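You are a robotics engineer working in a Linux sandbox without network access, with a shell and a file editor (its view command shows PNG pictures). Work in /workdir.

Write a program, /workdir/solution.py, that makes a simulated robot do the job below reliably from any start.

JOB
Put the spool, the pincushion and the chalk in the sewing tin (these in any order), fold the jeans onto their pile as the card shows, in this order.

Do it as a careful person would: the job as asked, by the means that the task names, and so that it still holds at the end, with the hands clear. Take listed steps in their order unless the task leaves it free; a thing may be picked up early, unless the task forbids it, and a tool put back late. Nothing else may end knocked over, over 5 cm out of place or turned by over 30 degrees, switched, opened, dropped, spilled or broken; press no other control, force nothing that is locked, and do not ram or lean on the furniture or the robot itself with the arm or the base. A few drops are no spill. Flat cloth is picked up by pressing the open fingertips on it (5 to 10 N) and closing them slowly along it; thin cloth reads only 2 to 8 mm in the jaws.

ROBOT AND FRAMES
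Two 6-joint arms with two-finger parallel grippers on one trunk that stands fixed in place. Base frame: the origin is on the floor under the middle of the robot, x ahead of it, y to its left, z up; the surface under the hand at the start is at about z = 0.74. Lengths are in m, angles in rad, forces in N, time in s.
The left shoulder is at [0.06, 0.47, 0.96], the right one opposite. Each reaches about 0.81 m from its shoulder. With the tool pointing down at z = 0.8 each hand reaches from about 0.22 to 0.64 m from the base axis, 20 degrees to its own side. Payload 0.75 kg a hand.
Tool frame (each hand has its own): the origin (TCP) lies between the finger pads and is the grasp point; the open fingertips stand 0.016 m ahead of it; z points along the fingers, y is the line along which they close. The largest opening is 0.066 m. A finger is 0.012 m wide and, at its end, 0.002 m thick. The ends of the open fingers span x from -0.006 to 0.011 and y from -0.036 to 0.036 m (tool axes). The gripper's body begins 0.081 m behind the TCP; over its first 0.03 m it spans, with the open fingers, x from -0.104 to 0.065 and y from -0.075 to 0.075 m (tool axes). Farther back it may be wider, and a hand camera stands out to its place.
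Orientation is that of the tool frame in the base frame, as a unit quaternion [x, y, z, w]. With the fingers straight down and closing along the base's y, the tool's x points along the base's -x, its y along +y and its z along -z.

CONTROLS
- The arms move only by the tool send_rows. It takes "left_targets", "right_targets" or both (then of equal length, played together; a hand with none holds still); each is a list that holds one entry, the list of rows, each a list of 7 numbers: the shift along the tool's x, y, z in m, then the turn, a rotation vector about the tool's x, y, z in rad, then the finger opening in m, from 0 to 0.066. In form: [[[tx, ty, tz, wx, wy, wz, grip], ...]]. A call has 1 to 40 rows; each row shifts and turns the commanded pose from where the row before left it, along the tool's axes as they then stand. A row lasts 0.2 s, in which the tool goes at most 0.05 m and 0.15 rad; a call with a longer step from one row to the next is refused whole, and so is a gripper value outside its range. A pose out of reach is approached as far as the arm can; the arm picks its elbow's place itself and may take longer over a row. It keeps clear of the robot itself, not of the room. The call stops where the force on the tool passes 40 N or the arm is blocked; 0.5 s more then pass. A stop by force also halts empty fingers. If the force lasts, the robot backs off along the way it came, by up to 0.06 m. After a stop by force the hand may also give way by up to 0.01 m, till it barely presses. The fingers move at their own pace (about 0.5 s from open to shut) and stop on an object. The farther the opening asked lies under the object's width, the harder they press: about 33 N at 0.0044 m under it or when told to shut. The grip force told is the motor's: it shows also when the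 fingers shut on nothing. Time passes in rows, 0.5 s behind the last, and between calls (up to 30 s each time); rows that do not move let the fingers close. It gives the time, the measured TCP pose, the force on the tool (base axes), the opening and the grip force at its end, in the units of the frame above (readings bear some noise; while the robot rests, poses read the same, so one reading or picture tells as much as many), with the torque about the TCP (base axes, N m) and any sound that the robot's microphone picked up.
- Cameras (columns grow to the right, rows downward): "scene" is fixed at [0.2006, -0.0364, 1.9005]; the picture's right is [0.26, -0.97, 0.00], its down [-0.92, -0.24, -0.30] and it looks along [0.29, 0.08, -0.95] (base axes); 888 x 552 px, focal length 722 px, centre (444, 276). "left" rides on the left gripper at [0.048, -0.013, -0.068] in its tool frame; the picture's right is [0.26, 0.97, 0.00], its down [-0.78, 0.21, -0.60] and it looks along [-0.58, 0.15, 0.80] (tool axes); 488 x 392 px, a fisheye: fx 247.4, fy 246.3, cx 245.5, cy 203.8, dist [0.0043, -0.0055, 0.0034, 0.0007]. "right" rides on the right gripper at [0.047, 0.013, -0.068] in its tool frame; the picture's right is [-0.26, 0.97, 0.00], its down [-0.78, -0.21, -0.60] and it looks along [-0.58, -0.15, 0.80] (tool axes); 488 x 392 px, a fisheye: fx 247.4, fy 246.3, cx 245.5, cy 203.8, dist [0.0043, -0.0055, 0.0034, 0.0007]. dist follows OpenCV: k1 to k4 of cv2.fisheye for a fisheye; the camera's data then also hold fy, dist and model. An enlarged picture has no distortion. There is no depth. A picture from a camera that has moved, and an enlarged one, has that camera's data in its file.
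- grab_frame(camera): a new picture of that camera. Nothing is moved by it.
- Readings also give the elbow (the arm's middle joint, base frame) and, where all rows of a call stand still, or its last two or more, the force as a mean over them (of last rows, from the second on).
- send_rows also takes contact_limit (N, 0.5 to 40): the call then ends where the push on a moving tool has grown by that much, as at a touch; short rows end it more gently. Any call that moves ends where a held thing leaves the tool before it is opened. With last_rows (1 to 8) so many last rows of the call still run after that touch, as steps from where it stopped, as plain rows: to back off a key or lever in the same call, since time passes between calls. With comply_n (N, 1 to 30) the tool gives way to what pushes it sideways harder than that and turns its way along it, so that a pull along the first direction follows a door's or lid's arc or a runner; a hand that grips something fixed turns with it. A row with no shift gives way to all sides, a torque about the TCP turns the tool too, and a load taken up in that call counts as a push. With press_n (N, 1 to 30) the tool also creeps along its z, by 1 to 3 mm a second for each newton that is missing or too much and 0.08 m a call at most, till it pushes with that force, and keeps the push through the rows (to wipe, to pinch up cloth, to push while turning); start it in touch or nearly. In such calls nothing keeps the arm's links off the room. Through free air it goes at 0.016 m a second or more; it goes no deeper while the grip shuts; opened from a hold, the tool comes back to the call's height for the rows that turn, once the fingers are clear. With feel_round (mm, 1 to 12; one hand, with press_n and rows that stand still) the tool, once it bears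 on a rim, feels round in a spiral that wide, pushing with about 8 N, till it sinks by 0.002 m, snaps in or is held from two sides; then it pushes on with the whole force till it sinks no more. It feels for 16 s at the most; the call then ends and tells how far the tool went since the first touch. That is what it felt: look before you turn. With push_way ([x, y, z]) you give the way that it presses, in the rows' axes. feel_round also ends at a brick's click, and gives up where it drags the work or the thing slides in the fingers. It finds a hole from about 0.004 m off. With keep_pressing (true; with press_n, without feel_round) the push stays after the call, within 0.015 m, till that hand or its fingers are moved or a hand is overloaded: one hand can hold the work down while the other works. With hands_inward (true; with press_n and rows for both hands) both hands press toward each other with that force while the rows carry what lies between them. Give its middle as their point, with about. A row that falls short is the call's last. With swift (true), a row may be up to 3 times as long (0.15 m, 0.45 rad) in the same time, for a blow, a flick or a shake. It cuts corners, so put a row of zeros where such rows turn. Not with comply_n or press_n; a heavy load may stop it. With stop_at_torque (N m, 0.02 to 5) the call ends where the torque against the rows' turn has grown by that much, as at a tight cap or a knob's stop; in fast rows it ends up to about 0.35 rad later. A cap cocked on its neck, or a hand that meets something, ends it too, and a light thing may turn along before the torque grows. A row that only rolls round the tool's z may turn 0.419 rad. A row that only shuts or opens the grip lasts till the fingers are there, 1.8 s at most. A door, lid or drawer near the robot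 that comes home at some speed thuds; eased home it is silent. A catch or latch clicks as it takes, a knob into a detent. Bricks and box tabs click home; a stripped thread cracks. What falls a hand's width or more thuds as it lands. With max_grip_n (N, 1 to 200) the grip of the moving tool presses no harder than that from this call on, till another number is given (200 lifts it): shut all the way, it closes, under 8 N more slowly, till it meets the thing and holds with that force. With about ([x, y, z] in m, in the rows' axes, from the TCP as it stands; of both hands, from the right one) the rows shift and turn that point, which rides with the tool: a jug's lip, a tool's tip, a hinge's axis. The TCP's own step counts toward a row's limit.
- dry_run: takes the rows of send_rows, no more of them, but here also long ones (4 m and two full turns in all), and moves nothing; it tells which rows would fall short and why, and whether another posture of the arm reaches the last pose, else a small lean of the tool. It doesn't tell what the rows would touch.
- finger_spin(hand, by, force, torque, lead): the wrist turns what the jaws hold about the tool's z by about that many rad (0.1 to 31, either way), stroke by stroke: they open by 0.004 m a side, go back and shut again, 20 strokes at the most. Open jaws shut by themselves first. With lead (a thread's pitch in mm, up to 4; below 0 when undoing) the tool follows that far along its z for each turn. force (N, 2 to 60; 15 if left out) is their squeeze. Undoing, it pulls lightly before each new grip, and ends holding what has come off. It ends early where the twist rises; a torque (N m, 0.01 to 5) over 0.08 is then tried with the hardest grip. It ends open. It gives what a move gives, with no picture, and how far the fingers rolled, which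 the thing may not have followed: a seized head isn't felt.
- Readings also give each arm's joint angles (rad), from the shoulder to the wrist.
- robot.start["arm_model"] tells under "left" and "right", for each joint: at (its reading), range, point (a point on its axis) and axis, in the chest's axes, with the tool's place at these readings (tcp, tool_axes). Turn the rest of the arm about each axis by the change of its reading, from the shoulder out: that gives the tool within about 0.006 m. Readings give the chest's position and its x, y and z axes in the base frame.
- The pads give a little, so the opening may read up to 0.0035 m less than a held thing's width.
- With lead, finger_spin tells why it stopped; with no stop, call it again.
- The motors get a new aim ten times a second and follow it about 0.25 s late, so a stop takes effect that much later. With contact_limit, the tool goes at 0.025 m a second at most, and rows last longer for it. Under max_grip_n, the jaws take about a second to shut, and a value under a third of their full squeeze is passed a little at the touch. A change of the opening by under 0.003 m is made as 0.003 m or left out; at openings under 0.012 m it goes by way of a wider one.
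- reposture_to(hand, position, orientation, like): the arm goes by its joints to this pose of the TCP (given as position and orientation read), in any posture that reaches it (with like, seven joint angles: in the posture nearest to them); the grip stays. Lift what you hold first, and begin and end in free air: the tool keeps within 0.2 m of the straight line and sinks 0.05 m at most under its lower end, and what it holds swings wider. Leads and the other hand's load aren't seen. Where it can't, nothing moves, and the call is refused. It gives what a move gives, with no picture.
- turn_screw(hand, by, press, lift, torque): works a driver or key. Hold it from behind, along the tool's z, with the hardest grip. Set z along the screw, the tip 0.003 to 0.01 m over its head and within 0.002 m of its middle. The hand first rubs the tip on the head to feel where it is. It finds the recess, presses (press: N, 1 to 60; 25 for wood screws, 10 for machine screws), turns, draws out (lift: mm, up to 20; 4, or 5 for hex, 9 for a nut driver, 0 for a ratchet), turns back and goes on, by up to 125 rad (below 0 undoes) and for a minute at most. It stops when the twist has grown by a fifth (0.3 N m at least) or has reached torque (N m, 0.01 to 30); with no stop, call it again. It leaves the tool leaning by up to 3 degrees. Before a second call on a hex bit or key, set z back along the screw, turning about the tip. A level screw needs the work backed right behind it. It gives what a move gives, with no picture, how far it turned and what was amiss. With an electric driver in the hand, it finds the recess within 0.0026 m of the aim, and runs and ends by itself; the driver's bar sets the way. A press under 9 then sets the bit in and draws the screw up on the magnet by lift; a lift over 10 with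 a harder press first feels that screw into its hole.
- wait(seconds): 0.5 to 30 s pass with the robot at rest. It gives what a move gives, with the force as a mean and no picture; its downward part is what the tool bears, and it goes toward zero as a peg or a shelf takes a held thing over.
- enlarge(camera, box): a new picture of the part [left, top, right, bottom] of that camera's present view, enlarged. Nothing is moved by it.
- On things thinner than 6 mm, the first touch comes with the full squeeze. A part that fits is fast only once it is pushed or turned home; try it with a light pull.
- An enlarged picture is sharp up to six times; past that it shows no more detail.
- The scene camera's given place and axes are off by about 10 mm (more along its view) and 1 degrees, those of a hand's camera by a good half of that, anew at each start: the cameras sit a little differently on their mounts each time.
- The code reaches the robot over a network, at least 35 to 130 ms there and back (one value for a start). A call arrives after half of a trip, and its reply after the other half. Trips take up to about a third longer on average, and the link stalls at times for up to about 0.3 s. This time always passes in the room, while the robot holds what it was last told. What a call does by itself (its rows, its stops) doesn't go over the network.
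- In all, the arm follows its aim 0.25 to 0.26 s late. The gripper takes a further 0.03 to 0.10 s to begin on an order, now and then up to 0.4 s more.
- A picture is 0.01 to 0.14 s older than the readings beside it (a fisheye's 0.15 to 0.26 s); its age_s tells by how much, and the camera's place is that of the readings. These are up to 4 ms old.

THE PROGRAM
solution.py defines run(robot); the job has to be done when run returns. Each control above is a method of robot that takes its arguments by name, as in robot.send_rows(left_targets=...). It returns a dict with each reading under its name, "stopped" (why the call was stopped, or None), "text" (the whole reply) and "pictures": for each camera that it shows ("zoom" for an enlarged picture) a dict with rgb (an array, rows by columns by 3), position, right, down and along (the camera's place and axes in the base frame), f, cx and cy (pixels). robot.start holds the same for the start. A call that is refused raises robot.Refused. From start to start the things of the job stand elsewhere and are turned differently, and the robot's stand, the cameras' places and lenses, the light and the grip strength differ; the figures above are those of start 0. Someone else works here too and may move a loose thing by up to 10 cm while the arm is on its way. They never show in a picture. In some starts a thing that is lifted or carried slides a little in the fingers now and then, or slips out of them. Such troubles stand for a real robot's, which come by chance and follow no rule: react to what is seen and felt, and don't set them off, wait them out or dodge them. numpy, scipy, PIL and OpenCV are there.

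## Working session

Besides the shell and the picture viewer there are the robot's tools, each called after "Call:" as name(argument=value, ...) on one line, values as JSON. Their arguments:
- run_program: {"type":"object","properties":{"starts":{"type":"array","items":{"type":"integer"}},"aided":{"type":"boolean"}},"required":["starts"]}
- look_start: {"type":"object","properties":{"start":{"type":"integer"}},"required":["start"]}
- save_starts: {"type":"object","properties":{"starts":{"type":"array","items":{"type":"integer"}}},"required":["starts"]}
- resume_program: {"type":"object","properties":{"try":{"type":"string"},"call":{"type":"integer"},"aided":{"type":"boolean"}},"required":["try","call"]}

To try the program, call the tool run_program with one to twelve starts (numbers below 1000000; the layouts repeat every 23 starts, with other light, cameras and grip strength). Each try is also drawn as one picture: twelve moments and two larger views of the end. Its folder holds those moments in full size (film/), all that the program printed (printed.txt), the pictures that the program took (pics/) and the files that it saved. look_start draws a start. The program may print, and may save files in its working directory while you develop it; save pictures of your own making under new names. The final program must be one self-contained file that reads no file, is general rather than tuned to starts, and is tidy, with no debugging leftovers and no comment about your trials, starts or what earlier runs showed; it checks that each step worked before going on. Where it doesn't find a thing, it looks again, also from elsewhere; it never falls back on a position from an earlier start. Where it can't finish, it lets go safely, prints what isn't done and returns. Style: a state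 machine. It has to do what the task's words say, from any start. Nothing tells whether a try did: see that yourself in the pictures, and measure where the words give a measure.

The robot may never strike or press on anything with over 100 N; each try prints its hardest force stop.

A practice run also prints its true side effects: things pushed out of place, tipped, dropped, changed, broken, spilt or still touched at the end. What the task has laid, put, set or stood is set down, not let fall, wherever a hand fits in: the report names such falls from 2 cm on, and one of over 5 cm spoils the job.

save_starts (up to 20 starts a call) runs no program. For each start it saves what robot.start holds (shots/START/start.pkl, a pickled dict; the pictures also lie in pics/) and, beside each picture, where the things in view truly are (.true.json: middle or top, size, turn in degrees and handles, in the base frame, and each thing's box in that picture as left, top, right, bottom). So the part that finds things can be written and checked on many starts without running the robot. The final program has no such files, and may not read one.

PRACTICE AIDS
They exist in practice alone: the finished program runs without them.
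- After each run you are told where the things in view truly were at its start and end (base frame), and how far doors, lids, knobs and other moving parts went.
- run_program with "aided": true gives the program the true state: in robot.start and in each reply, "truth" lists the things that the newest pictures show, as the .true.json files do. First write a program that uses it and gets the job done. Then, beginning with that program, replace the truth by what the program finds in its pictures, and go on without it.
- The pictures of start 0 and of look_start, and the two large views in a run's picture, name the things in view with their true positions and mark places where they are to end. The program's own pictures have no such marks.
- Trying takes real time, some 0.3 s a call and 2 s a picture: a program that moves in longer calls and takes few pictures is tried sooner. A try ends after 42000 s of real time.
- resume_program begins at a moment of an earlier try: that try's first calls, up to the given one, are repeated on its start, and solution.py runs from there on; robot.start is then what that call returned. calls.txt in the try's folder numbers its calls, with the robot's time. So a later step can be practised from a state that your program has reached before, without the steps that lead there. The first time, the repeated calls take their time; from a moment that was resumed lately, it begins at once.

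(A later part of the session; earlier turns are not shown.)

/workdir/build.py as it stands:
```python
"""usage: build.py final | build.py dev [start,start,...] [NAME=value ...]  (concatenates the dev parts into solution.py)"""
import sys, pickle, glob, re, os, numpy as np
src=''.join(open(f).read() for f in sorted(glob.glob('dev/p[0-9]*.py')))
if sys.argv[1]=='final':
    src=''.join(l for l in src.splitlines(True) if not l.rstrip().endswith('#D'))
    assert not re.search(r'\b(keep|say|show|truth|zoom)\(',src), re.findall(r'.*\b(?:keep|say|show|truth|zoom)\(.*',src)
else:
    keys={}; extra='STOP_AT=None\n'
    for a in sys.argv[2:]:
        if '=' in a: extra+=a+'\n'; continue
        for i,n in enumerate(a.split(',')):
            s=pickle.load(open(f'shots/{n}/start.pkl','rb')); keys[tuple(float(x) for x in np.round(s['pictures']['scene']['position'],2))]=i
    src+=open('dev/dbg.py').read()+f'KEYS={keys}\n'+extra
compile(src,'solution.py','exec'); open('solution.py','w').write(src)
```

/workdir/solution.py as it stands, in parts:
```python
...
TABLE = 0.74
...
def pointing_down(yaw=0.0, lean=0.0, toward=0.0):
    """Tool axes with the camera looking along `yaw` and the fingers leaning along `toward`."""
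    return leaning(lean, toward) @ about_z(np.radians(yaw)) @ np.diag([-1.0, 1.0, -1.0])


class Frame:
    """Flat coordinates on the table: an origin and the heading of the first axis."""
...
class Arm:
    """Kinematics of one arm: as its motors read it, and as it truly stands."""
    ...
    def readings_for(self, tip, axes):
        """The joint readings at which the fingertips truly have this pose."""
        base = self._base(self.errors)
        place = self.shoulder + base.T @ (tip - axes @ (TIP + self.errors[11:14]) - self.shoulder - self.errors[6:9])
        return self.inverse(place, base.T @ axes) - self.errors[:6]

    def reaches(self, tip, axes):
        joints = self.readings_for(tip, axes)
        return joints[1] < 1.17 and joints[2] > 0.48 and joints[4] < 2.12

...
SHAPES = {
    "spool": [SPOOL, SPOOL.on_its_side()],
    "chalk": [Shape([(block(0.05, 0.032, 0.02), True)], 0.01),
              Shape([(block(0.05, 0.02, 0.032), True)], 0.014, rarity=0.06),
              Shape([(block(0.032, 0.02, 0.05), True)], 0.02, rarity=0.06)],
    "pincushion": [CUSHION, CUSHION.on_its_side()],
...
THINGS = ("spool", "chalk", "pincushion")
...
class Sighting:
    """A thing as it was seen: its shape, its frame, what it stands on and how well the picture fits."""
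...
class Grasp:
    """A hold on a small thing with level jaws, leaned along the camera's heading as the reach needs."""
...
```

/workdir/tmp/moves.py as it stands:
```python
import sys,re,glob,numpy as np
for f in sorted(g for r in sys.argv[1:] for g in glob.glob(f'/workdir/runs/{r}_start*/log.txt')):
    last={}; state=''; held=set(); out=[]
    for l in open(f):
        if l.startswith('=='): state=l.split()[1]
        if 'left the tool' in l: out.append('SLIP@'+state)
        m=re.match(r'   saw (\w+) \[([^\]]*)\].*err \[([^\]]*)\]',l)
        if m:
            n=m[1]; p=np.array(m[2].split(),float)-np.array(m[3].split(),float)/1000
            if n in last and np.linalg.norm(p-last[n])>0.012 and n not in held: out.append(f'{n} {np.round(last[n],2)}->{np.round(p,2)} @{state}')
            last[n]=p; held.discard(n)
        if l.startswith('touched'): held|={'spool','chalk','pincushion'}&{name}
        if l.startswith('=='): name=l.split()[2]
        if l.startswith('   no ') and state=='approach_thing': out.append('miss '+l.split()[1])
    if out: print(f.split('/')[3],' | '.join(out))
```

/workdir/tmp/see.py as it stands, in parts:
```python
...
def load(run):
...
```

```bash
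cd /workdir && for d in runs/015_start{9,7,21,18}; do echo $d; grep -E "^   pat|^pat |^final " $d/log.txt | cut -c1-190; done; for d in runs/019_*; do grep -E "^unpatted|^final |^pat " $d/log.txt | cut -c1-170; done; ls runs/019_start100 runs/019_start100/film
```

```text
runs/015_start9
final     JEANS [[-40, -59, 79], [-70, -60, 70], [129, -27, 83], [115, -36, 96], [126, 79, 76], [14, -8, 67]] top 0.842 open 0.23
   pat (0.1, -0.015) 48 11 [-0.9, 0.7, 12.8]
pat       JEANS [[-39, -59, 79], [-69, -61, 70], [131, -28, 78], [117, -41, 88], [128, 78, 76], [15, -8, 66]] top 0.834 open 0.23
   pat (0.1, 0.03) 46 9 [-0.9, -0.5, 13.7]
pat       JEANS [[-39, -59, 79], [-69, -61, 70], [131, -27, 77], [117, -40, 89], [128, 79, 75], [15, -8, 66]] top 0.834 open 0.23
   pat (0.1, 0.07) 48 1 [-1.7, 0.8, 12.7]
pat       JEANS [[-39, -59, 79], [-69, -61, 71], [131, -26, 78], [118, -38, 90], [129, 82, 67], [15, -8, 66]] top 0.835 open 0.23
   pat (-0.1, 0.06) 49 18 [0.1, -0.1, 4.5]
pat       JEANS [[-39, -59, 79], [-69, -61, 71], [131, -26, 78], [117, -38, 90], [129, 82, 67], [15, -8, 66]] top 0.834 open 0.23
   pat (-0.1, 0.0) 49 12 [0.3, -0.6, 5.1]
pat       JEANS [[-39, -59, 79], [-69, -61, 70], [131, -27, 78], [117, -38, 90], [128, 83, 68], [14, -8, 66]] top 0.834 open 0.24
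   pat (-0.1, -0.06) 48 5 [-0.9, 0.1, 12.0]
pat       JEANS [[-39, -60, 77], [-70, -64, 66], [129, -28, 78], [115, -40, 90], [125, 81, 69], [13, -9, 65]] top 0.833 open 0.23
   pat (0.0, 0.0) 44 9 [-3.6, 0.6, 16.6]
pat       JEANS [[-39, -60, 78], [-70, -64, 67], [129, -28, 78], [114, -41, 89], [126, 80, 68], [13, -9, 65]] top 0.833 open 0.24
runs/015_start7
final     JEANS [[-63, -78, 74], [-79, -51, 68], [111, -14, 80], [99, -35, 88], [111, 85, 80], [-1, 1, 66]] top 0.836 open 0.25
   pat (0.1, -0.015) 46 12 [0.3, -0.3, 14.9]
pat       JEANS [[-61, -79, 74], [-78, -51, 68], [113, -14, 75], [101, -36, 82], [113, 85, 81], [0, 1, 66]] top 0.831 open 0.25
   pat (0.1, 0.03) 43 11 [-0.4, -0.3, 14.5]
pat       JEANS [[-60, -80, 74], [-77, -51, 68], [115, -13, 75], [102, -35, 83], [113, 87, 80], [1, 1, 66]] top 0.831 open 0.25
   pat (0.1, 0.07) 46 3 [-0.4, -0.7, 14.3]
pat       JEANS [[-60, -80, 75], [-77, -51, 68], [115, -12, 75], [103, -33, 84], [113, 90, 72], [1, 2, 66]] top 0.831 open 0.25
   pat (-0.1, 0.06) 49 13 [1.4, 0.4, 4.2]
pat       JEANS [[-60, -80, 75], [-77, -51, 68], [115, -11, 75], [102, -33, 84], [113, 90, 72], [0, 2, 65]] top 0.831 open 0.25
   pat (-0.1, 0.0) 47 15 [1.8, 0.8, 4.7]
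pat       JEANS [[-60, -80, 74], [-77, -52, 67], [115, -12, 75], [101, -33, 84], [112, 89, 72], [0, 2, 65]] top 0.828 open 0.25
   pat (-0.1, -0.06) 47 17 [1.5, 0.7, 4.0]
pat       JEANS [[-60, -80, 73], [-78, -52, 66], [115, -12, 75], [101, -34, 84], [112, 89, 72], [0, 2, 65]] top 0.828 open 0.25
   pat (0.0, 0.0) 49 10 [-1.0, -1.3, 19.2]
pat       JEANS [[-60, -80, 73], [-78, -52, 66], [115, -11, 75], [101, -34, 83], [113, 89, 72], [0, 2, 65]] top 0.828 open 0.25
runs/015_start21
final     JEANS [[-68, -44, 79], [-92, -58, 73], [110, -26, 78], [96, -29, 94], [108, 85, 72], [-8, -2, 66]] top 0.842 open 0.23
   pat (0.1, -0.015) 42 12 [-0.5, -0.2, 13.6]
pat       JEANS [[-66, -44, 78], [-90, -58, 72], [111, -27, 74], [98, -31, 88], [109, 86, 72], [-7, -2, 66]] top 0.836 open 0.23
   pat (0.1, 0.03) 47 10 [-1.0, 0.3, 14.9]
pat       JEANS [[-66, -44, 78], [-90, -58, 72], [112, -26, 74], [98, -30, 89], [110, 87, 71], [-7, -2, 66]] top 0.836 open 0.23
   pat (0.1, 0.07) 45 2 [-1.3, 0.6, 12.6]
pat       JEANS [[-66, -44, 79], [-90, -58, 72], [112, -26, 74], [100, -27, 90], [110, 92, 65], [-6, -2, 66]] top 0.837 open 0.23
   pat (-0.1, 0.06) 49 9 [-0.7, 1.6, 7.7]
pat       JEANS [[-67, -45, 79], [-90, -59, 73], [112, -26, 74], [98, -27, 91], [109, 92, 66], [-7, -2, 66]] top 0.837 open 0.23
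   pat (-0.1, 0.0) 48 13 [1.2, 0.9, 5.6]
pat       JEANS [[-67, -45, 78], [-90, -59, 72], [111, -26, 74], [97, -27, 91], [108, 92, 66], [-7, -2, 66]] top 0.837 open 0.24
   pat (-0.1, -0.06) 50 18 [0.7, -0.6, 4.2]
pat       JEANS [[-68, -46, 77], [-92, -63, 69], [111, -26, 74], [96, -28, 91], [109, 91, 67], [-7, -2, 65]] top 0.837 open 0.24
   pat (0.0, 0.0) 48 11 [-2.4, 0.3, 17.2]
pat       JEANS [[-67, -46, 77], [-92, -63, 69], [111, -26, 74], [96, -28, 90], [109, 91, 67], [-7, -2, 65]] top 0.837 open 0.24
runs/015_start18
final     JEANS [[-69, -53, 77], [-96, -59, 70], [110, -33, 81], [96, -38, 96], [110, 76, 74], [-8, -12, 66]] top 0.842 open 0.24
   pat (0.1, -0.015) 44 11 [1.7, -0.1, 14.3]
pat       JEANS [[-69, -54, 76], [-94, -59, 69], [112, -33, 76], [97, -41, 89], [110, 76, 75], [-8, -12, 66]] top 0.832 open 0.24
   pat (0.1, 0.03) 44 10 [-0.3, -0.8, 14.5]
pat       JEANS [[-69, -54, 76], [-94, -59, 69], [112, -32, 76], [98, -41, 89], [111, 78, 74], [-8, -12, 66]] top 0.833 open 0.24
   pat (0.1, 0.07) 47 3 [0.1, -0.2, 12.6]
pat       JEANS [[-68, -54, 77], [-94, -60, 70], [112, -32, 75], [101, -37, 91], [112, 81, 66], [-7, -11, 66]] top 0.833 open 0.24
   pat (-0.1, 0.06) 49 7 [0.7, 0.9, 7.3]
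pat       JEANS [[-68, -55, 77], [-94, -60, 70], [110, -32, 76], [98, -36, 91], [109, 83, 67], [-8, -11, 65]] top 0.833 open 0.24
   pat (-0.1, 0.0) 48 10 [0.8, 0.1, 8.2]
pat       JEANS [[-69, -55, 76], [-95, -61, 69], [108, -31, 76], [96, -36, 91], [107, 82, 67], [-9, -11, 65]] top 0.833 open 0.24
   pat (-0.1, -0.06) 46 10 [0.6, -0.1, 5.4]
pat       JEANS [[-70, -57, 75], [-95, -64, 67], [105, -32, 77], [92, -38, 91], [106, 80, 68], [-10, -11, 65]] top 0.833 open 0.24
   pat (0.0, 0.0) 45 10 [-2.0, -0.1, 17.4]
pat       JEANS [[-70, -57, 75], [-95, -64, 67], [106, -33, 77], [92, -39, 90], [106, 80, 67], [-9, -11, 65]] top 0.833 open 0.24
unpatted  JEANS [[-47, -79, 83], [-63, -75, 68], [117, -21, 92], [101, -39, 101], [118, 77, 80], [6, -6, 67]] top 0.847 open 0.23
pat       t=247.2/1200 r [ 0.0955 -0.0143  0.8042] z=[ 0. -0. -1.] F=[-1.9, -0.7, 12.1] w=0.0298 g=0.0
final     JEANS [[-46, -80, 83], [-63, -75, 67], [120, -25, 78], [104, -43, 87], [119, 77, 78], [6, -6, 66]] top 0.832 open 0.23
unpatted  JEANS [[-45, -66, 81], [-67, -55, 66], [117, -22, 92], [99, -34, 101], [111, 79, 79], [5, -9, 67]] top 0.845 open 0.23
pat       t=272.8/1171 r [ 0.0945 -0.0147  0.8022] z=[ 0.  0. -1.] F=[-1.4, 1.3, 11.1] w=0.0296 g=0.3
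final     JEANS [[-44, -68, 80], [-67, -55, 66], [120, -25, 80], [103, -37, 87], [112, 80, 78], [5, -9, 66]] top 0.836 open 0.24
unpatted  JEANS [[-61, -57, 74], [-88, -70, 70], [102, -32, 91], [87, -23, 97], [97, 84, 66], [-7, -13, 66]] top 0.838 open 0.24
pat       t=252.0/1159 r [ 0.0967 -0.0147  0.8025] z=[ 0. -0. -1.] F=[1.0, -0.7, 12.0] w=0.0298 g=0.0
final     JEANS [[-60, -57, 74], [-87, -70, 69], [105, -33, 82], [90, -24, 91], [97, 85, 65], [-7, -13, 66]] top 0.833 open 0.24
unpatted  JEANS [[-57, -67, 72], [-88, -79, 68], [124, -23, 89], [111, -27, 99], [125, 86, 75], [7, -4, 66]] top 0.845 open 0.23
pat       t=252.7/1153 r [ 0.0973 -0.0121  0.8036] z=[ 0.01 -0.   -1.  ] F=[0.4, -0.7, 10.4] w=0.0301 g=0.2
final     JEANS [[-54, -67, 72], [-84, -80, 67], [130, -22, 75], [117, -27, 88], [127, 88, 73], [8, -3, 66]] top 0.834 open 0.24
unpatted  JEANS [[-64, -53, 79], [-82, -62, 69], [112, -28, 94], [94, -23, 101], [108, 86, 68], [1, -7, 66]] top 0.843 open 0.23
pat       t=261.0/1192 r [ 0.0946 -0.0131  0.8053] z=[ 0.01  0.   -1.  ] F=[1.3, 0.4, 10.9] w=0.0297 g=0.0
final     JEANS [[-62, -53, 78], [-80, -64, 69], [116, -29, 82], [100, -23, 93], [109, 87, 67], [2, -7, 66]] top 0.835 open 0.24
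unpatted  JEANS [[-51, -69, 78], [-73, -76, 71], [116, -22, 93], [100, -27, 101], [117, 85, 76], [8, -5, 67]] top 0.845 open 0.23
pat       t=253.2/1121 r [ 0.0968 -0.0158  0.8046] z=[ 0.01 -0.   -1.  ] F=[-0.6, 0.1, 11.9] w=0.03 g=0.1
final     JEANS [[-50, -70, 77], [-71, -77, 70], [121, -23, 81], [103, -27, 88], [117, 87, 74], [8, -4, 66]] top 0.835 open 0.24
unpatted  JEANS [[-53, -64, 76], [-77, -81, 63], [108, -31, 93], [93, -27, 99], [103, 83, 70], [0, -13, 66]] top 0.841 open 0.23
pat       t=249.8/1223 r [ 0.0976 -0.0145  0.8035] z=[ 0.01 -0.   -1.  ] F=[0.9, 1.6, 10.8] w=0.0297 g=0.1
final     JEANS [[-51, -64, 76], [-75, -82, 62], [113, -33, 83], [98, -29, 91], [104, 84, 68], [1, -13, 66]] top 0.835 open 0.24
unpatted  JEANS [[-48, -39, 81], [-78, -56, 75], [116, -20, 87], [99, -18, 95], [108, 96, 69], [1, -2, 66]] top 0.839 open 0.24
pat       t=241.5/1146 r [ 0.0983 -0.0143  0.8036] z=[ 0.01 -0.   -1.  ] F=[-2.2, 0.0, 11.7] w=0.0304 g=0.1
final     JEANS [[-48, -40, 80], [-77, -56, 75], [118, -21, 79], [103, -19, 90], [110, 96, 68], [1, -2, 66]] top 0.834 open 0.24
unpatted  JEANS [[-44, -54, 76], [-59, -63, 63], [121, -24, 88], [106, -28, 100], [115, 84, 77], [12, -8, 67]] top 0.847 open 0.23
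pat       t=249.9/1169 r [ 0.0968 -0.0139  0.8043] z=[ 0.  0. -1.] F=[0.4, 0.9, 10.7] w=0.03 g=0.5
final     JEANS [[-42, -56, 76], [-58, -64, 63], [123, -25, 78], [109, -31, 88], [118, 84, 76], [13, -7, 66]] top 0.832 open 0.23
unpatted  JEANS [[-44, -80, 78], [-61, -84, 68], [109, -22, 88], [96, -27, 97], [108, 86, 77], [8, -7, 66]] top 0.839 open 0.24
pat       t=243.7/1118 r [ 0.0936 -0.0186  0.8036] z=[-0. -0. -1.] F=[-0.2, -0.8, 11.0] w=0.0302 g=0.1
final     JEANS [[-43, -81, 77], [-61, -85, 67], [111, -25, 81], [98, -30, 91], [109, 85, 77], [9, -7, 66]] top 0.835 open 0.24
unpatted  JEANS [[-65, -35, 82], [-97, -62, 73], [106, -28, 91], [87, -23, 100], [100, 85, 70], [-10, -7, 66]] top 0.842 open 0.24
pat       t=259.6/1216 r [ 0.098  -0.0163  0.8034] z=[ 0.01 -0.   -1.  ] F=[0.7, -0.3, 11.1] w=0.03 g=0.0
final     JEANS [[-63, -36, 81], [-96, -62, 71], [109, -31, 79], [92, -25, 93], [101, 86, 69], [-10, -7, 66]] top 0.835 open 0.24
unpatted  JEANS [[-58, -43, 76], [-75, -53, 67], [105, -21, 84], [88, -32, 92], [96, 83, 78], [-1, -7, 66]] top 0.836 open 0.23
pat       t=246.4/1146 r [ 0.0959 -0.0159  0.8033] z=[ 0.01 -0.   -1.  ] F=[0.9, 0.0, 11.0] w=0.0305 g=0.1
final     JEANS [[-58, -44, 76], [-74, -54, 66], [106, -21, 80], [91, -33, 88], [97, 83, 78], [0, -7, 66]] top 0.832 open 0.23
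runs/019_start100:
calls.txt
film
film.png
log.txt
pics
pics.pkl
printed.txt
solution.py

runs/019_start100/film:
00_0s.png
01_21s.png
02_41s.png
03_60s.png
04_76s.png
05_92s.png
06_112s.png
07_133s.png
08_159s.png
09_190s.png
10_224s.png
11_261s.png
```

```bash
cd /workdir && ls tmp | head -100; ls runs
```

```text
colours.py
crops.py
dev_014
down.py
drag.py
e1.py
e2.py
e3.py
ed.py
final_v1.py
fing.py
fitmodel.py
fitpose.py
gaps.py
ident.pkl
ident.py
ident2.py
land.py
lay.py
m0.png
m1.png
m2.png
m3.png
mm.png
mock.py
mont.py
mont2.py
moves.py
outline.py
outline2.py
poses.pkl
q.py
resume.py
scenes.py
see.py
spot.py
spot_scene.py
sum.py
t.png
t2.png
testcal.py
tile.py
tinfit.py
tinfit2.py
tips.py
tips2.py
trail.py
wrench.py
x1.py
003_start0
004_start0
005_start0
005_start1
005_start3
005_start8
006_start12
006_start13
006_start17
006_start18
006_start19
006_start20
006_start21
006_start22
006_start28
006_start35
006_start36
006_start5
007_start0
007_start14
007_start15
007_start23
007_start26
007_start27
007_start29
007_start3
007_start37
007_start38
007_start4
007_start6
008_start0
009_start1
009_start2
009_start5
010_start0
010_start10
010_start11
010_start16
010_start18
010_start20
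010_start4
010_start5
010_start7
010_start8
011_start1
011_start10
011_start11
011_start13
011_start16
011_start18
011_start20
011_start4
011_start5
011_start7
011_start8
011_start9
012_start0
012_start9
013_start0
013_start14
013_start18
013_start2
013_start21
013_start5
013_start7
013_start9
014_start0
014_start1
014_start10
014_start11
014_start14
014_start16
014_start20
014_start22
014_start3
014_start7
014_start8
014_start9
015_start12
015_start13
015_start15
015_start17
015_start18
015_start2
015_start21
015_start4
015_start5
015_start6
015_start7
015_start9
016_start5
017_start5
018_start5
019_start100
019_start101
019_start102
019_start103
019_start104
019_start105
019_start106
019_start107
019_start108
019_start109
019_start110
019_start111
```

```bash
cd /workdir && ls runs/003_start0 runs/003_start0/pics runs/004_start0 runs/004_start0/pics start0 start0/pics; cat start0/pics/*scene*true* 2>/dev/null | head -60; cat shots/0/pics/*scene*.true.json | python3 -m json.tool | head -150
```

```text
runs/003_start0:
calls.txt
film
film.png
pics
printed.txt
solution.py

runs/003_start0/pics:
000_left.json
000_left.png
000_right.json
000_right.png
000_scene.json
000_scene.png
001_zoom.json
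001_zoom.png
002_zoom.json
002_zoom.png
003_zoom.json
003_zoom.png
004_right.json
004_right.png

runs/004_start0:
calls.txt
film
film.png
log.pkl
pics
printed.txt
solution.py

runs/004_start0/pics:
000_left.json
000_left.png
000_right.json
000_right.png
000_scene.json
000_scene.png
006_left.json
006_left.png
007_right.json
007_right.png
008_scene.json
008_scene.png
014_left.json
014_left.png
015_right.json
015_right.png
019_left.json
019_left.png
020_right.json
020_right.png
021_scene.json
021_scene.png
023_left.json
023_left.png
024_right.json
024_right.png
025_scene.json
025_scene.png

start0:
pics

start0/pics:
000_left.json
000_left.png
000_right.json
000_right.png
000_scene.json
000_scene.png
{
    "time_s": 0.0,
    "things": [
        {
            "name": "spool",
            "centre": [
                0.655,
                0.392,
                0.76
            ],
            "size": [
                0.034,
                0.034,
                0.04
            ],
            "yaw": 26.0,
            "tilt": 0,
            "foot_top_z": [
                0.74,
                0.78
            ],
            "box": [
                255,
                171,
                280,
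                199
            ]
        },
        {
            "name": "sewing tin",
            "top": [
                0.43,
                0.42,
                0.744
            ],
            "size": [
                0.109,
                0.164
            ],
            "yaw": -90.0
        },
        {
            "name": "pincushion",
            "centre": [
                0.732,
                -0.372,
                0.757
            ],
            "size": [
                0.048,
                0.048,
                0.034
            ],
            "yaw": -79.0,
            "tilt": 0,
            "foot_top_z": [
                0.74,
                0.774
            ],
            "box": [
                691,
                234,
                722,
                263
            ]
        },
        {
            "name": "chalk",
            "centre": [
                0.565,
                0.421,
                0.75
            ],
            "size": [
                0.05,
                0.032,
                0.02
            ],
            "yaw": -58.0,
            "tilt": 0,
            "foot_top_z": [
                0.74,
                0.76
            ],
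            "box": [
                219,
                216,
                254,
                244
            ]
        },
        {
            "name": "blue jeans",
            "centre": [
                0.47,
                -0.003,
                0.744
            ],
            "corners": [
                [
                    0.282,
                    -0.323,
                    0.749
                ],
                [
                    0.658,
                    -0.323,
                    0.749
                ],
                [
                    0.597,
                    0.321,
                    0.748
                ],
                [
                    0.346,
                    0.321,
                    0.751
                ]
            ],
            "top_z": 0.759,
            "own_corners": [
                [
                    0.282,
                    -0.323,
                    0.749
                ],
                [
                    0.658,
                    -0.323,
                    0.749
                ],
                [
                    0.597,
                    0.321,
                    0.748
                ],
                [
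                    0.346,
                    0.321,
                    0.751
                ]
            ],
            "lies_open": 1.0,
            "neck": [
                0.47,
                0.322,
                0.742
            ],
            "box": [
```

View /workdir/runs/019_start110/film.png

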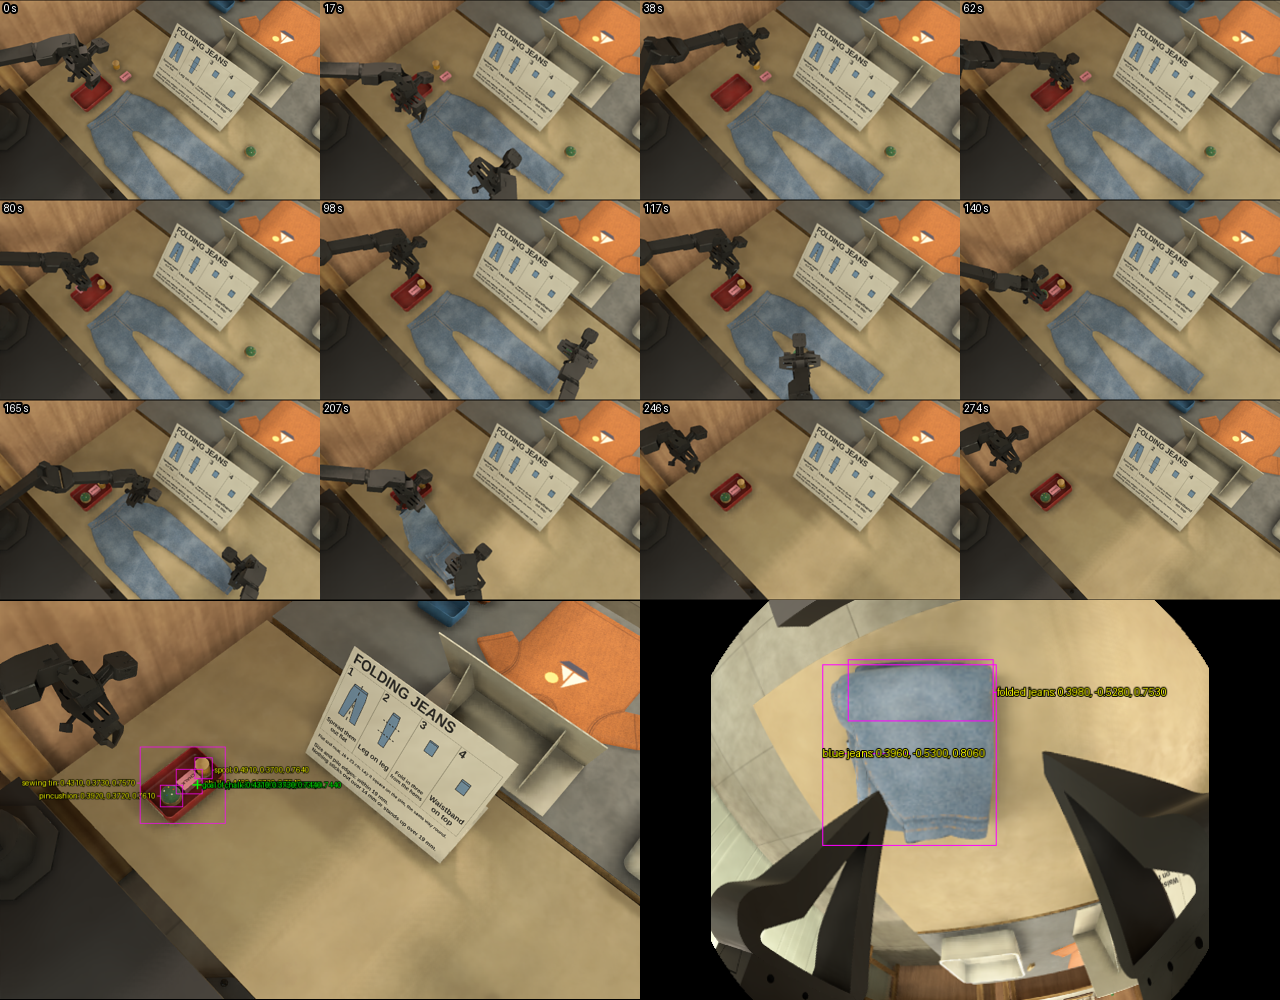

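```bash
cd /workdir && python3 tmp/moves.py 012 013 014 015 019; cat tmp/resume.py; cat tmp/x1.py; grep -n "" runs/019_start101/calls.txt | sed -n 140,165p | cut -c1-200
```

```text
012_start0 miss pincushion
012_start9 miss pincushion | chalk [0.59 0.43]->[0.66 0.48] @take_thing | miss pincushion | miss spool | miss pincushion | miss pincushion | miss chalk | miss spool | miss chalk | miss spool | miss chalk
013_start0 miss pincushion | miss chalk | miss pincushion | miss chalk | miss pincushion
013_start14 miss pincushion | miss pincushion | miss chalk
013_start18 miss pincushion | miss pincushion | miss spool | miss chalk | miss spool | miss chalk
013_start2 miss chalk | miss pincushion | miss spool | miss pincushion | miss chalk | miss spool | miss chalk | miss spool
013_start21 miss pincushion | miss spool | miss pincushion | miss spool | miss chalk | miss spool | miss chalk
013_start5 miss pincushion | miss pincushion | miss chalk | miss spool | miss chalk | miss spool
013_start7 miss pincushion | miss pincushion | miss pincushion | miss pincushion | miss spool | miss chalk | miss spool | miss chalk
013_start9 miss pincushion | miss pincushion | miss chalk
014_start0 miss chalk
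014_start3 miss chalk | SLIP@pass_thing | pincushion [ 0.63 -0.4 ]->[ 0.6  -0.36] @pass_thing | SLIP@stow_thing | pincushion [ 0.47 -0.  ]->[ 0.45 -0.01] @stow_thing
015_start12 spool [0.59 0.58]->[0.62 0.54] @approach_thing | spool [0.62 0.54]->[0.63 0.53] @approach_thing
015_start13 SLIP@stow_thing | chalk [0.63 0.37]->[0.6  0.37] @stow_thing | chalk [0.6  0.37]->[0.55 0.43] @approach_thing
015_start15 SLIP@stow_thing | pincushion [0.47 0.03]->[0.48 0.07] @stow_thing
015_start18 SLIP@pass_thing | pincushion [ 0.72 -0.34]->[ 0.66 -0.36] @pass_thing
015_start7 pincushion [ 0.56 -0.5 ]->[ 0.55 -0.57] @approach_thing
019_start101 chalk [0.59 0.43]->[0.67 0.37] @approach_thing
019_start105 SLIP@stow_thing
"""resume.py run_dir experiment.py [NAME=value..]: solution.py that restores the calibration of that run and runs the experiment's go(job)"""
import sys,pickle,glob,subprocess,numpy as np
subprocess.run(['python3','build.py','dev',*sys.argv[3:]],check=True)
_,extra=pickle.load(open(f'runs/{sys.argv[1]}/pics.pkl','rb'))
L=lambda x:np.asarray(x).tolist()
cal={h:(L(e),L(m[0]),L(m[1])) for h,(e,m) in extra['cal'].items()}
src=open('solution.py').read()+f'''
CAL={cal}; JF={(L(extra['J'][0]),extra['J'][1])}; PF={(L(extra['P'][0]),extra['P'][1])}
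def run(robot):
    robot = Tap(robot); robot.start = dict(robot.start)
    robot.start['pictures'] = {{c: robot.grab_frame(camera=c)['pictures'][c] for c in ('left', 'right', 'scene')}}
    job = Job(robot); job.jeans, job.pile = Frame(*JF), Frame(*PF)
    for h, (e, a, b) in CAL.items():
        job.arms[h].errors, job.arms[h].mount = np.array(e), (np.array(a), np.array(b))
        if job.body.width(h) < 0.02: job.arms[h].grip = 0.0
    try: go(job)
    except Exception: say('FAILED', traceback.format_exc())
    finally: dev_end(job)
'''+open(sys.argv[2]).read()
open('solution.py','w').write(src)
def go(job):
    b, P = job.body, job.pile; way = P.axes[:, 0]
    def note(tag): show(b, tag, ['right'], P); keep(tag, b.look('right')); zoom(b, tag + 's', at_height(P.out((0.08, 0)), 0.82), 0.13); truth(b, tag, P)
    note('down')
    tip, axes = b.pose('right')
    b.follow({'right': [(tip - at_height(way * 0.004, 0.0), axes, OPENING)]}); note('open')
    end = b.pose('right')[0] + at_height(way * 0.07, RISE)
    b.follow({'right': b.route('right', [(end,), (end + 0.07 * UP,)], step=0.025)}); note('swept')
140:140 181.4 s send_rows
141:141 182.8 s send_rows
142:142 185.2 s send_rows
143:143 187.4 s send_rows
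144:144 187.4 s grab_frame
145:145 187.5 s grab_frame
146:146 189.2 s send_rows
147:147 190.0 s send_rows
148:148 191.8 s send_rows
149:149 195.3 s send_rows
150:150 195.4 s grab_frame
151:151 195.4 s grab_frame
152:152 197.2 s send_rows
153:153 197.4 s grab_frame
154:154 197.5 s grab_frame
155:155 197.6 s enlarge
156:156 199.4 s send_rows
157:157 200.7 s send_rows
158:158 201.7 s send_rows
159:159 202.9 s send_rows
160:160 203.9 s send_rows
161:161 203.9 s grab_frame
162:162 205.1 s send_rows
163:163 207.3 s send_rows
164:164 208.5 s send_rows
165:165 210.5 s send_rows
```

```bash
cd /workdir && cat > tmp/reach.py <<'E'
import pickle, json, glob, numpy as np, sys
sys.path.insert(0,'/workdir')
rows=[]
for n in range(23):
    T={}
    for f in glob.glob(f'shots/{n}/pics/*.true.json'):
        for t in json.load(open(f))['things']:
            if 'centre' in t: T[t['name']]=t
    out=[]
    for k in ('spool','chalk','pincushion'):
        if k in T:
            c=np.array(T[k]['centre'][:2]); d=min(np.linalg.norm(c-[0.06,0.47]),np.linalg.norm(c-[0.06,-0.47]))
            out.append(f'{k[:3]} {c[0]:.2f},{c[1]:+.2f} d={d:.3f}')
    print(n,' | '.join(out), [ (k,T[k]['centre'][:2]) for k in T if k not in ('spool','chalk','pincushion','blue jeans','folded jeans','sewing tin')])
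E
python3 tmp/reach.py
```

```text
0 spo 0.66,+0.39 d=0.600 | cha 0.56,+0.42 d=0.507 | pin 0.73,-0.37 d=0.679 []
1 spo 0.61,+0.54 d=0.553 | cha 0.63,+0.33 d=0.586 | pin 0.68,-0.39 d=0.625 []
2 spo 0.60,+0.50 d=0.540 | cha 0.71,+0.31 d=0.666 | pin 0.69,-0.43 d=0.627 []
3 spo 0.70,+0.39 d=0.642 | cha 0.61,+0.54 d=0.552 | pin 0.63,-0.40 d=0.576 []
4 spo 0.66,+0.48 d=0.595 | cha 0.62,+0.30 d=0.587 | pin 0.64,-0.46 d=0.582 []
5 spo 0.56,+0.43 d=0.499 | cha 0.65,+0.45 d=0.591 | pin 0.72,-0.30 d=0.677 []
6 spo 0.65,+0.38 d=0.593 | cha 0.57,+0.45 d=0.508 | pin 0.67,-0.43 d=0.612 []
7 spo 0.60,+0.32 d=0.560 | cha 0.63,+0.47 d=0.572 | pin 0.56,-0.50 d=0.500 []
8 spo 0.60,+0.61 d=0.558 | cha 0.61,+0.36 d=0.564 | pin 0.58,-0.31 d=0.549 []
9 spo 0.72,+0.28 d=0.686 | cha 0.59,+0.43 d=0.529 | pin 0.66,-0.42 d=0.606 []
10 spo 0.42,+0.60 d=0.388 | cha 0.56,+0.45 d=0.502 | pin 0.62,-0.33 d=0.575 []
11 spo 0.57,+0.46 d=0.513 | cha 0.64,+0.54 d=0.583 | pin 0.68,-0.43 d=0.623 []
12 spo 0.59,+0.58 d=0.540 | cha 0.68,+0.40 d=0.627 | pin 0.69,-0.40 d=0.633 []
13 spo 0.71,+0.31 d=0.670 | cha 0.63,+0.36 d=0.576 | pin 0.58,-0.42 d=0.525 []
14 spo 0.68,+0.44 d=0.625 | cha 0.61,+0.40 d=0.553 | pin 0.62,-0.31 d=0.583 []
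15 spo 0.58,+0.48 d=0.519 | cha 0.67,+0.34 d=0.626 | pin 0.60,-0.41 d=0.546 []
16 spo 0.60,+0.43 d=0.540 | cha 0.65,+0.50 d=0.591 | pin 0.59,-0.34 d=0.548 []
17 spo 0.57,+0.44 d=0.511 | cha 0.57,+0.37 d=0.520 | pin 0.66,-0.43 d=0.599 []
18 spo 0.61,+0.40 d=0.557 | cha 0.60,+0.33 d=0.562 | pin 0.72,-0.34 d=0.676 []
19 spo 0.59,+0.41 d=0.534 | cha 0.55,+0.57 d=0.500 | pin 0.62,-0.38 d=0.572 []
20 spo 0.65,+0.40 d=0.594 | cha 0.57,+0.49 d=0.513 | pin 0.66,-0.43 d=0.603 []
21 spo 0.58,+0.44 d=0.518 | cha 0.73,+0.52 d=0.670 | pin 0.65,-0.47 d=0.593 []
22 spo 0.64,+0.38 d=0.587 | cha 0.65,+0.48 d=0.586 | pin 0.74,-0.46 d=0.678 [('folding card', [0.795, 0.032])]
```

```bash
cd /workdir && cat > tmp/r2.py <<'E'
import pickle, numpy as np, sys, os
os.system('cd /workdir && python3 build.py final && cp solution.py tmp/fin.py')
sys.path.insert(0,'/workdir/tmp')
from fin import *
s=pickle.load(open('shots/0/start.pkl','rb'))
for j in s['arm_model']['left']['joints'] if 'joints' in s['arm_model']['left'] else s['arm_model']['left'].items(): print(j)
arm=Arm('left',s)
for lean in range(0,56,5):
    ds=[d for d in np.arange(0.3,0.9,0.002) if arm.reaches(np.array([0.06+d,0.47,TABLE+0.004]),pointing_down(0,lean,0))]
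    print(lean, round(max(ds),3), arm.readings_for(np.array([0.06+max(ds),0.47,TABLE+0.004]),pointing_down(0,lean,0)).round(2))
for name in THINGS:
    best=0
    for d in np.arange(0.6,0.8,0.002):
        try: g=Grasp(arm,Sighting(name,SHAPES[name][0],Frame((0.06+d,0.47),45),TABLE),[]); best=d,g.lean,g.yaw
        except Failed: break
    print(name,best)
E
python3 tmp/r2.py; awk 'length>120{print FILENAME": "FNR": "length}' solution.py; wc solution.py; python3 -m pyflakes solution.py 2>&1 | head
```

```text
('at', [0.2693, 0.05219, 0.0, 1.70501, -0.0014, 1.39749, 0.26669])
('range', [[-3.05433, 3.05433], [-1.81514, 1.22173], [0.0, 0.0], [0.03491, 3.10669], [-3.05433, 3.05433], [-1.8326, 2.19911], [-3.05433, 3.05433]])
('point', [[0.06, 0.47, -0.048], [0.06, 0.47, 0.0], [0.06, 0.47, 0.0], [0.1324, 0.45, 0.2965], [0.3219, 0.3977, 0.2594], [0.4166, 0.3716, 0.2409], [0.4153, 0.3721, 0.1362]])
('axis', [[0.0, 0.0, -1.0], [0.266, 0.964, 0.0], [0.0, 0.0, 0.0], [0.266, 0.964, 0.0], [-0.9473, 0.2614, 0.1853], [0.2663, 0.9639, 0.0014], [0.0123, -0.0048, 0.9999]])
('slides', [False, False, False, False, False, False, False])
('tcp', [0.4142, 0.3726, 0.0412])
('tool_axes', [[-0.9999, 0.0019, 0.0115], [0.002, 1.0, 0.0048], [-0.0115, 0.0048, -0.9999]])
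0 0.59 [0.   1.16 0.62 0.   1.36 0.  ]
5 0.608 [0.   1.16 0.63 0.   1.26 0.  ]
10 0.626 [0.   1.16 0.64 0.   1.17 0.  ]
15 0.644 [0.   1.16 0.65 0.   1.07 0.  ]
20 0.66 [0.   1.16 0.68 0.   0.96 0.  ]
25 0.676 [0.   1.16 0.69 0.   0.85 0.  ]
30 0.69 [0.   1.16 0.72 0.   0.73 0.  ]
35 0.704 [0.   1.17 0.74 0.   0.62 0.  ]
40 0.714 [0.   1.16 0.79 0.   0.49 0.  ]
45 0.722 [0.   1.16 0.84 0.   0.35 0.  ]
50 0.73 [0.   1.17 0.88 0.   0.22 0.  ]
55 0.732 [0.   1.16 0.95 0.   0.07 0.  ]
spool (np.float64(0.7000000000000001), 44, 0.0)
chalk (np.float64(0.658), 44, np.float64(45.0))
pincushion (np.float64(0.7100000000000001), 44, 0.0)
solution.py: 353: 126
solution.py: 474: 121
solution.py: 586: 122
solution.py: 734: 123
solution.py: 797: 123
solution.py: 919: 128
solution.py: 995: 121
solution.py: 1155: 129
solution.py: 1175: 139
solution.py: 1203: 126
solution.py: 1217: 132
solution.py: 1264: 125
solution.py: 1290: 135
solution.py: 1384: 124
solution.py: 1435: 126
solution.py: 1436: 127
solution.py: 1489: 122
solution.py: 1496: 128
solution.py: 1520: 124
solution.py: 1575: 122
solution.py: 1597: 125
 1649  9673 83619 solution.py
python3.13: No module named pyflakes
```

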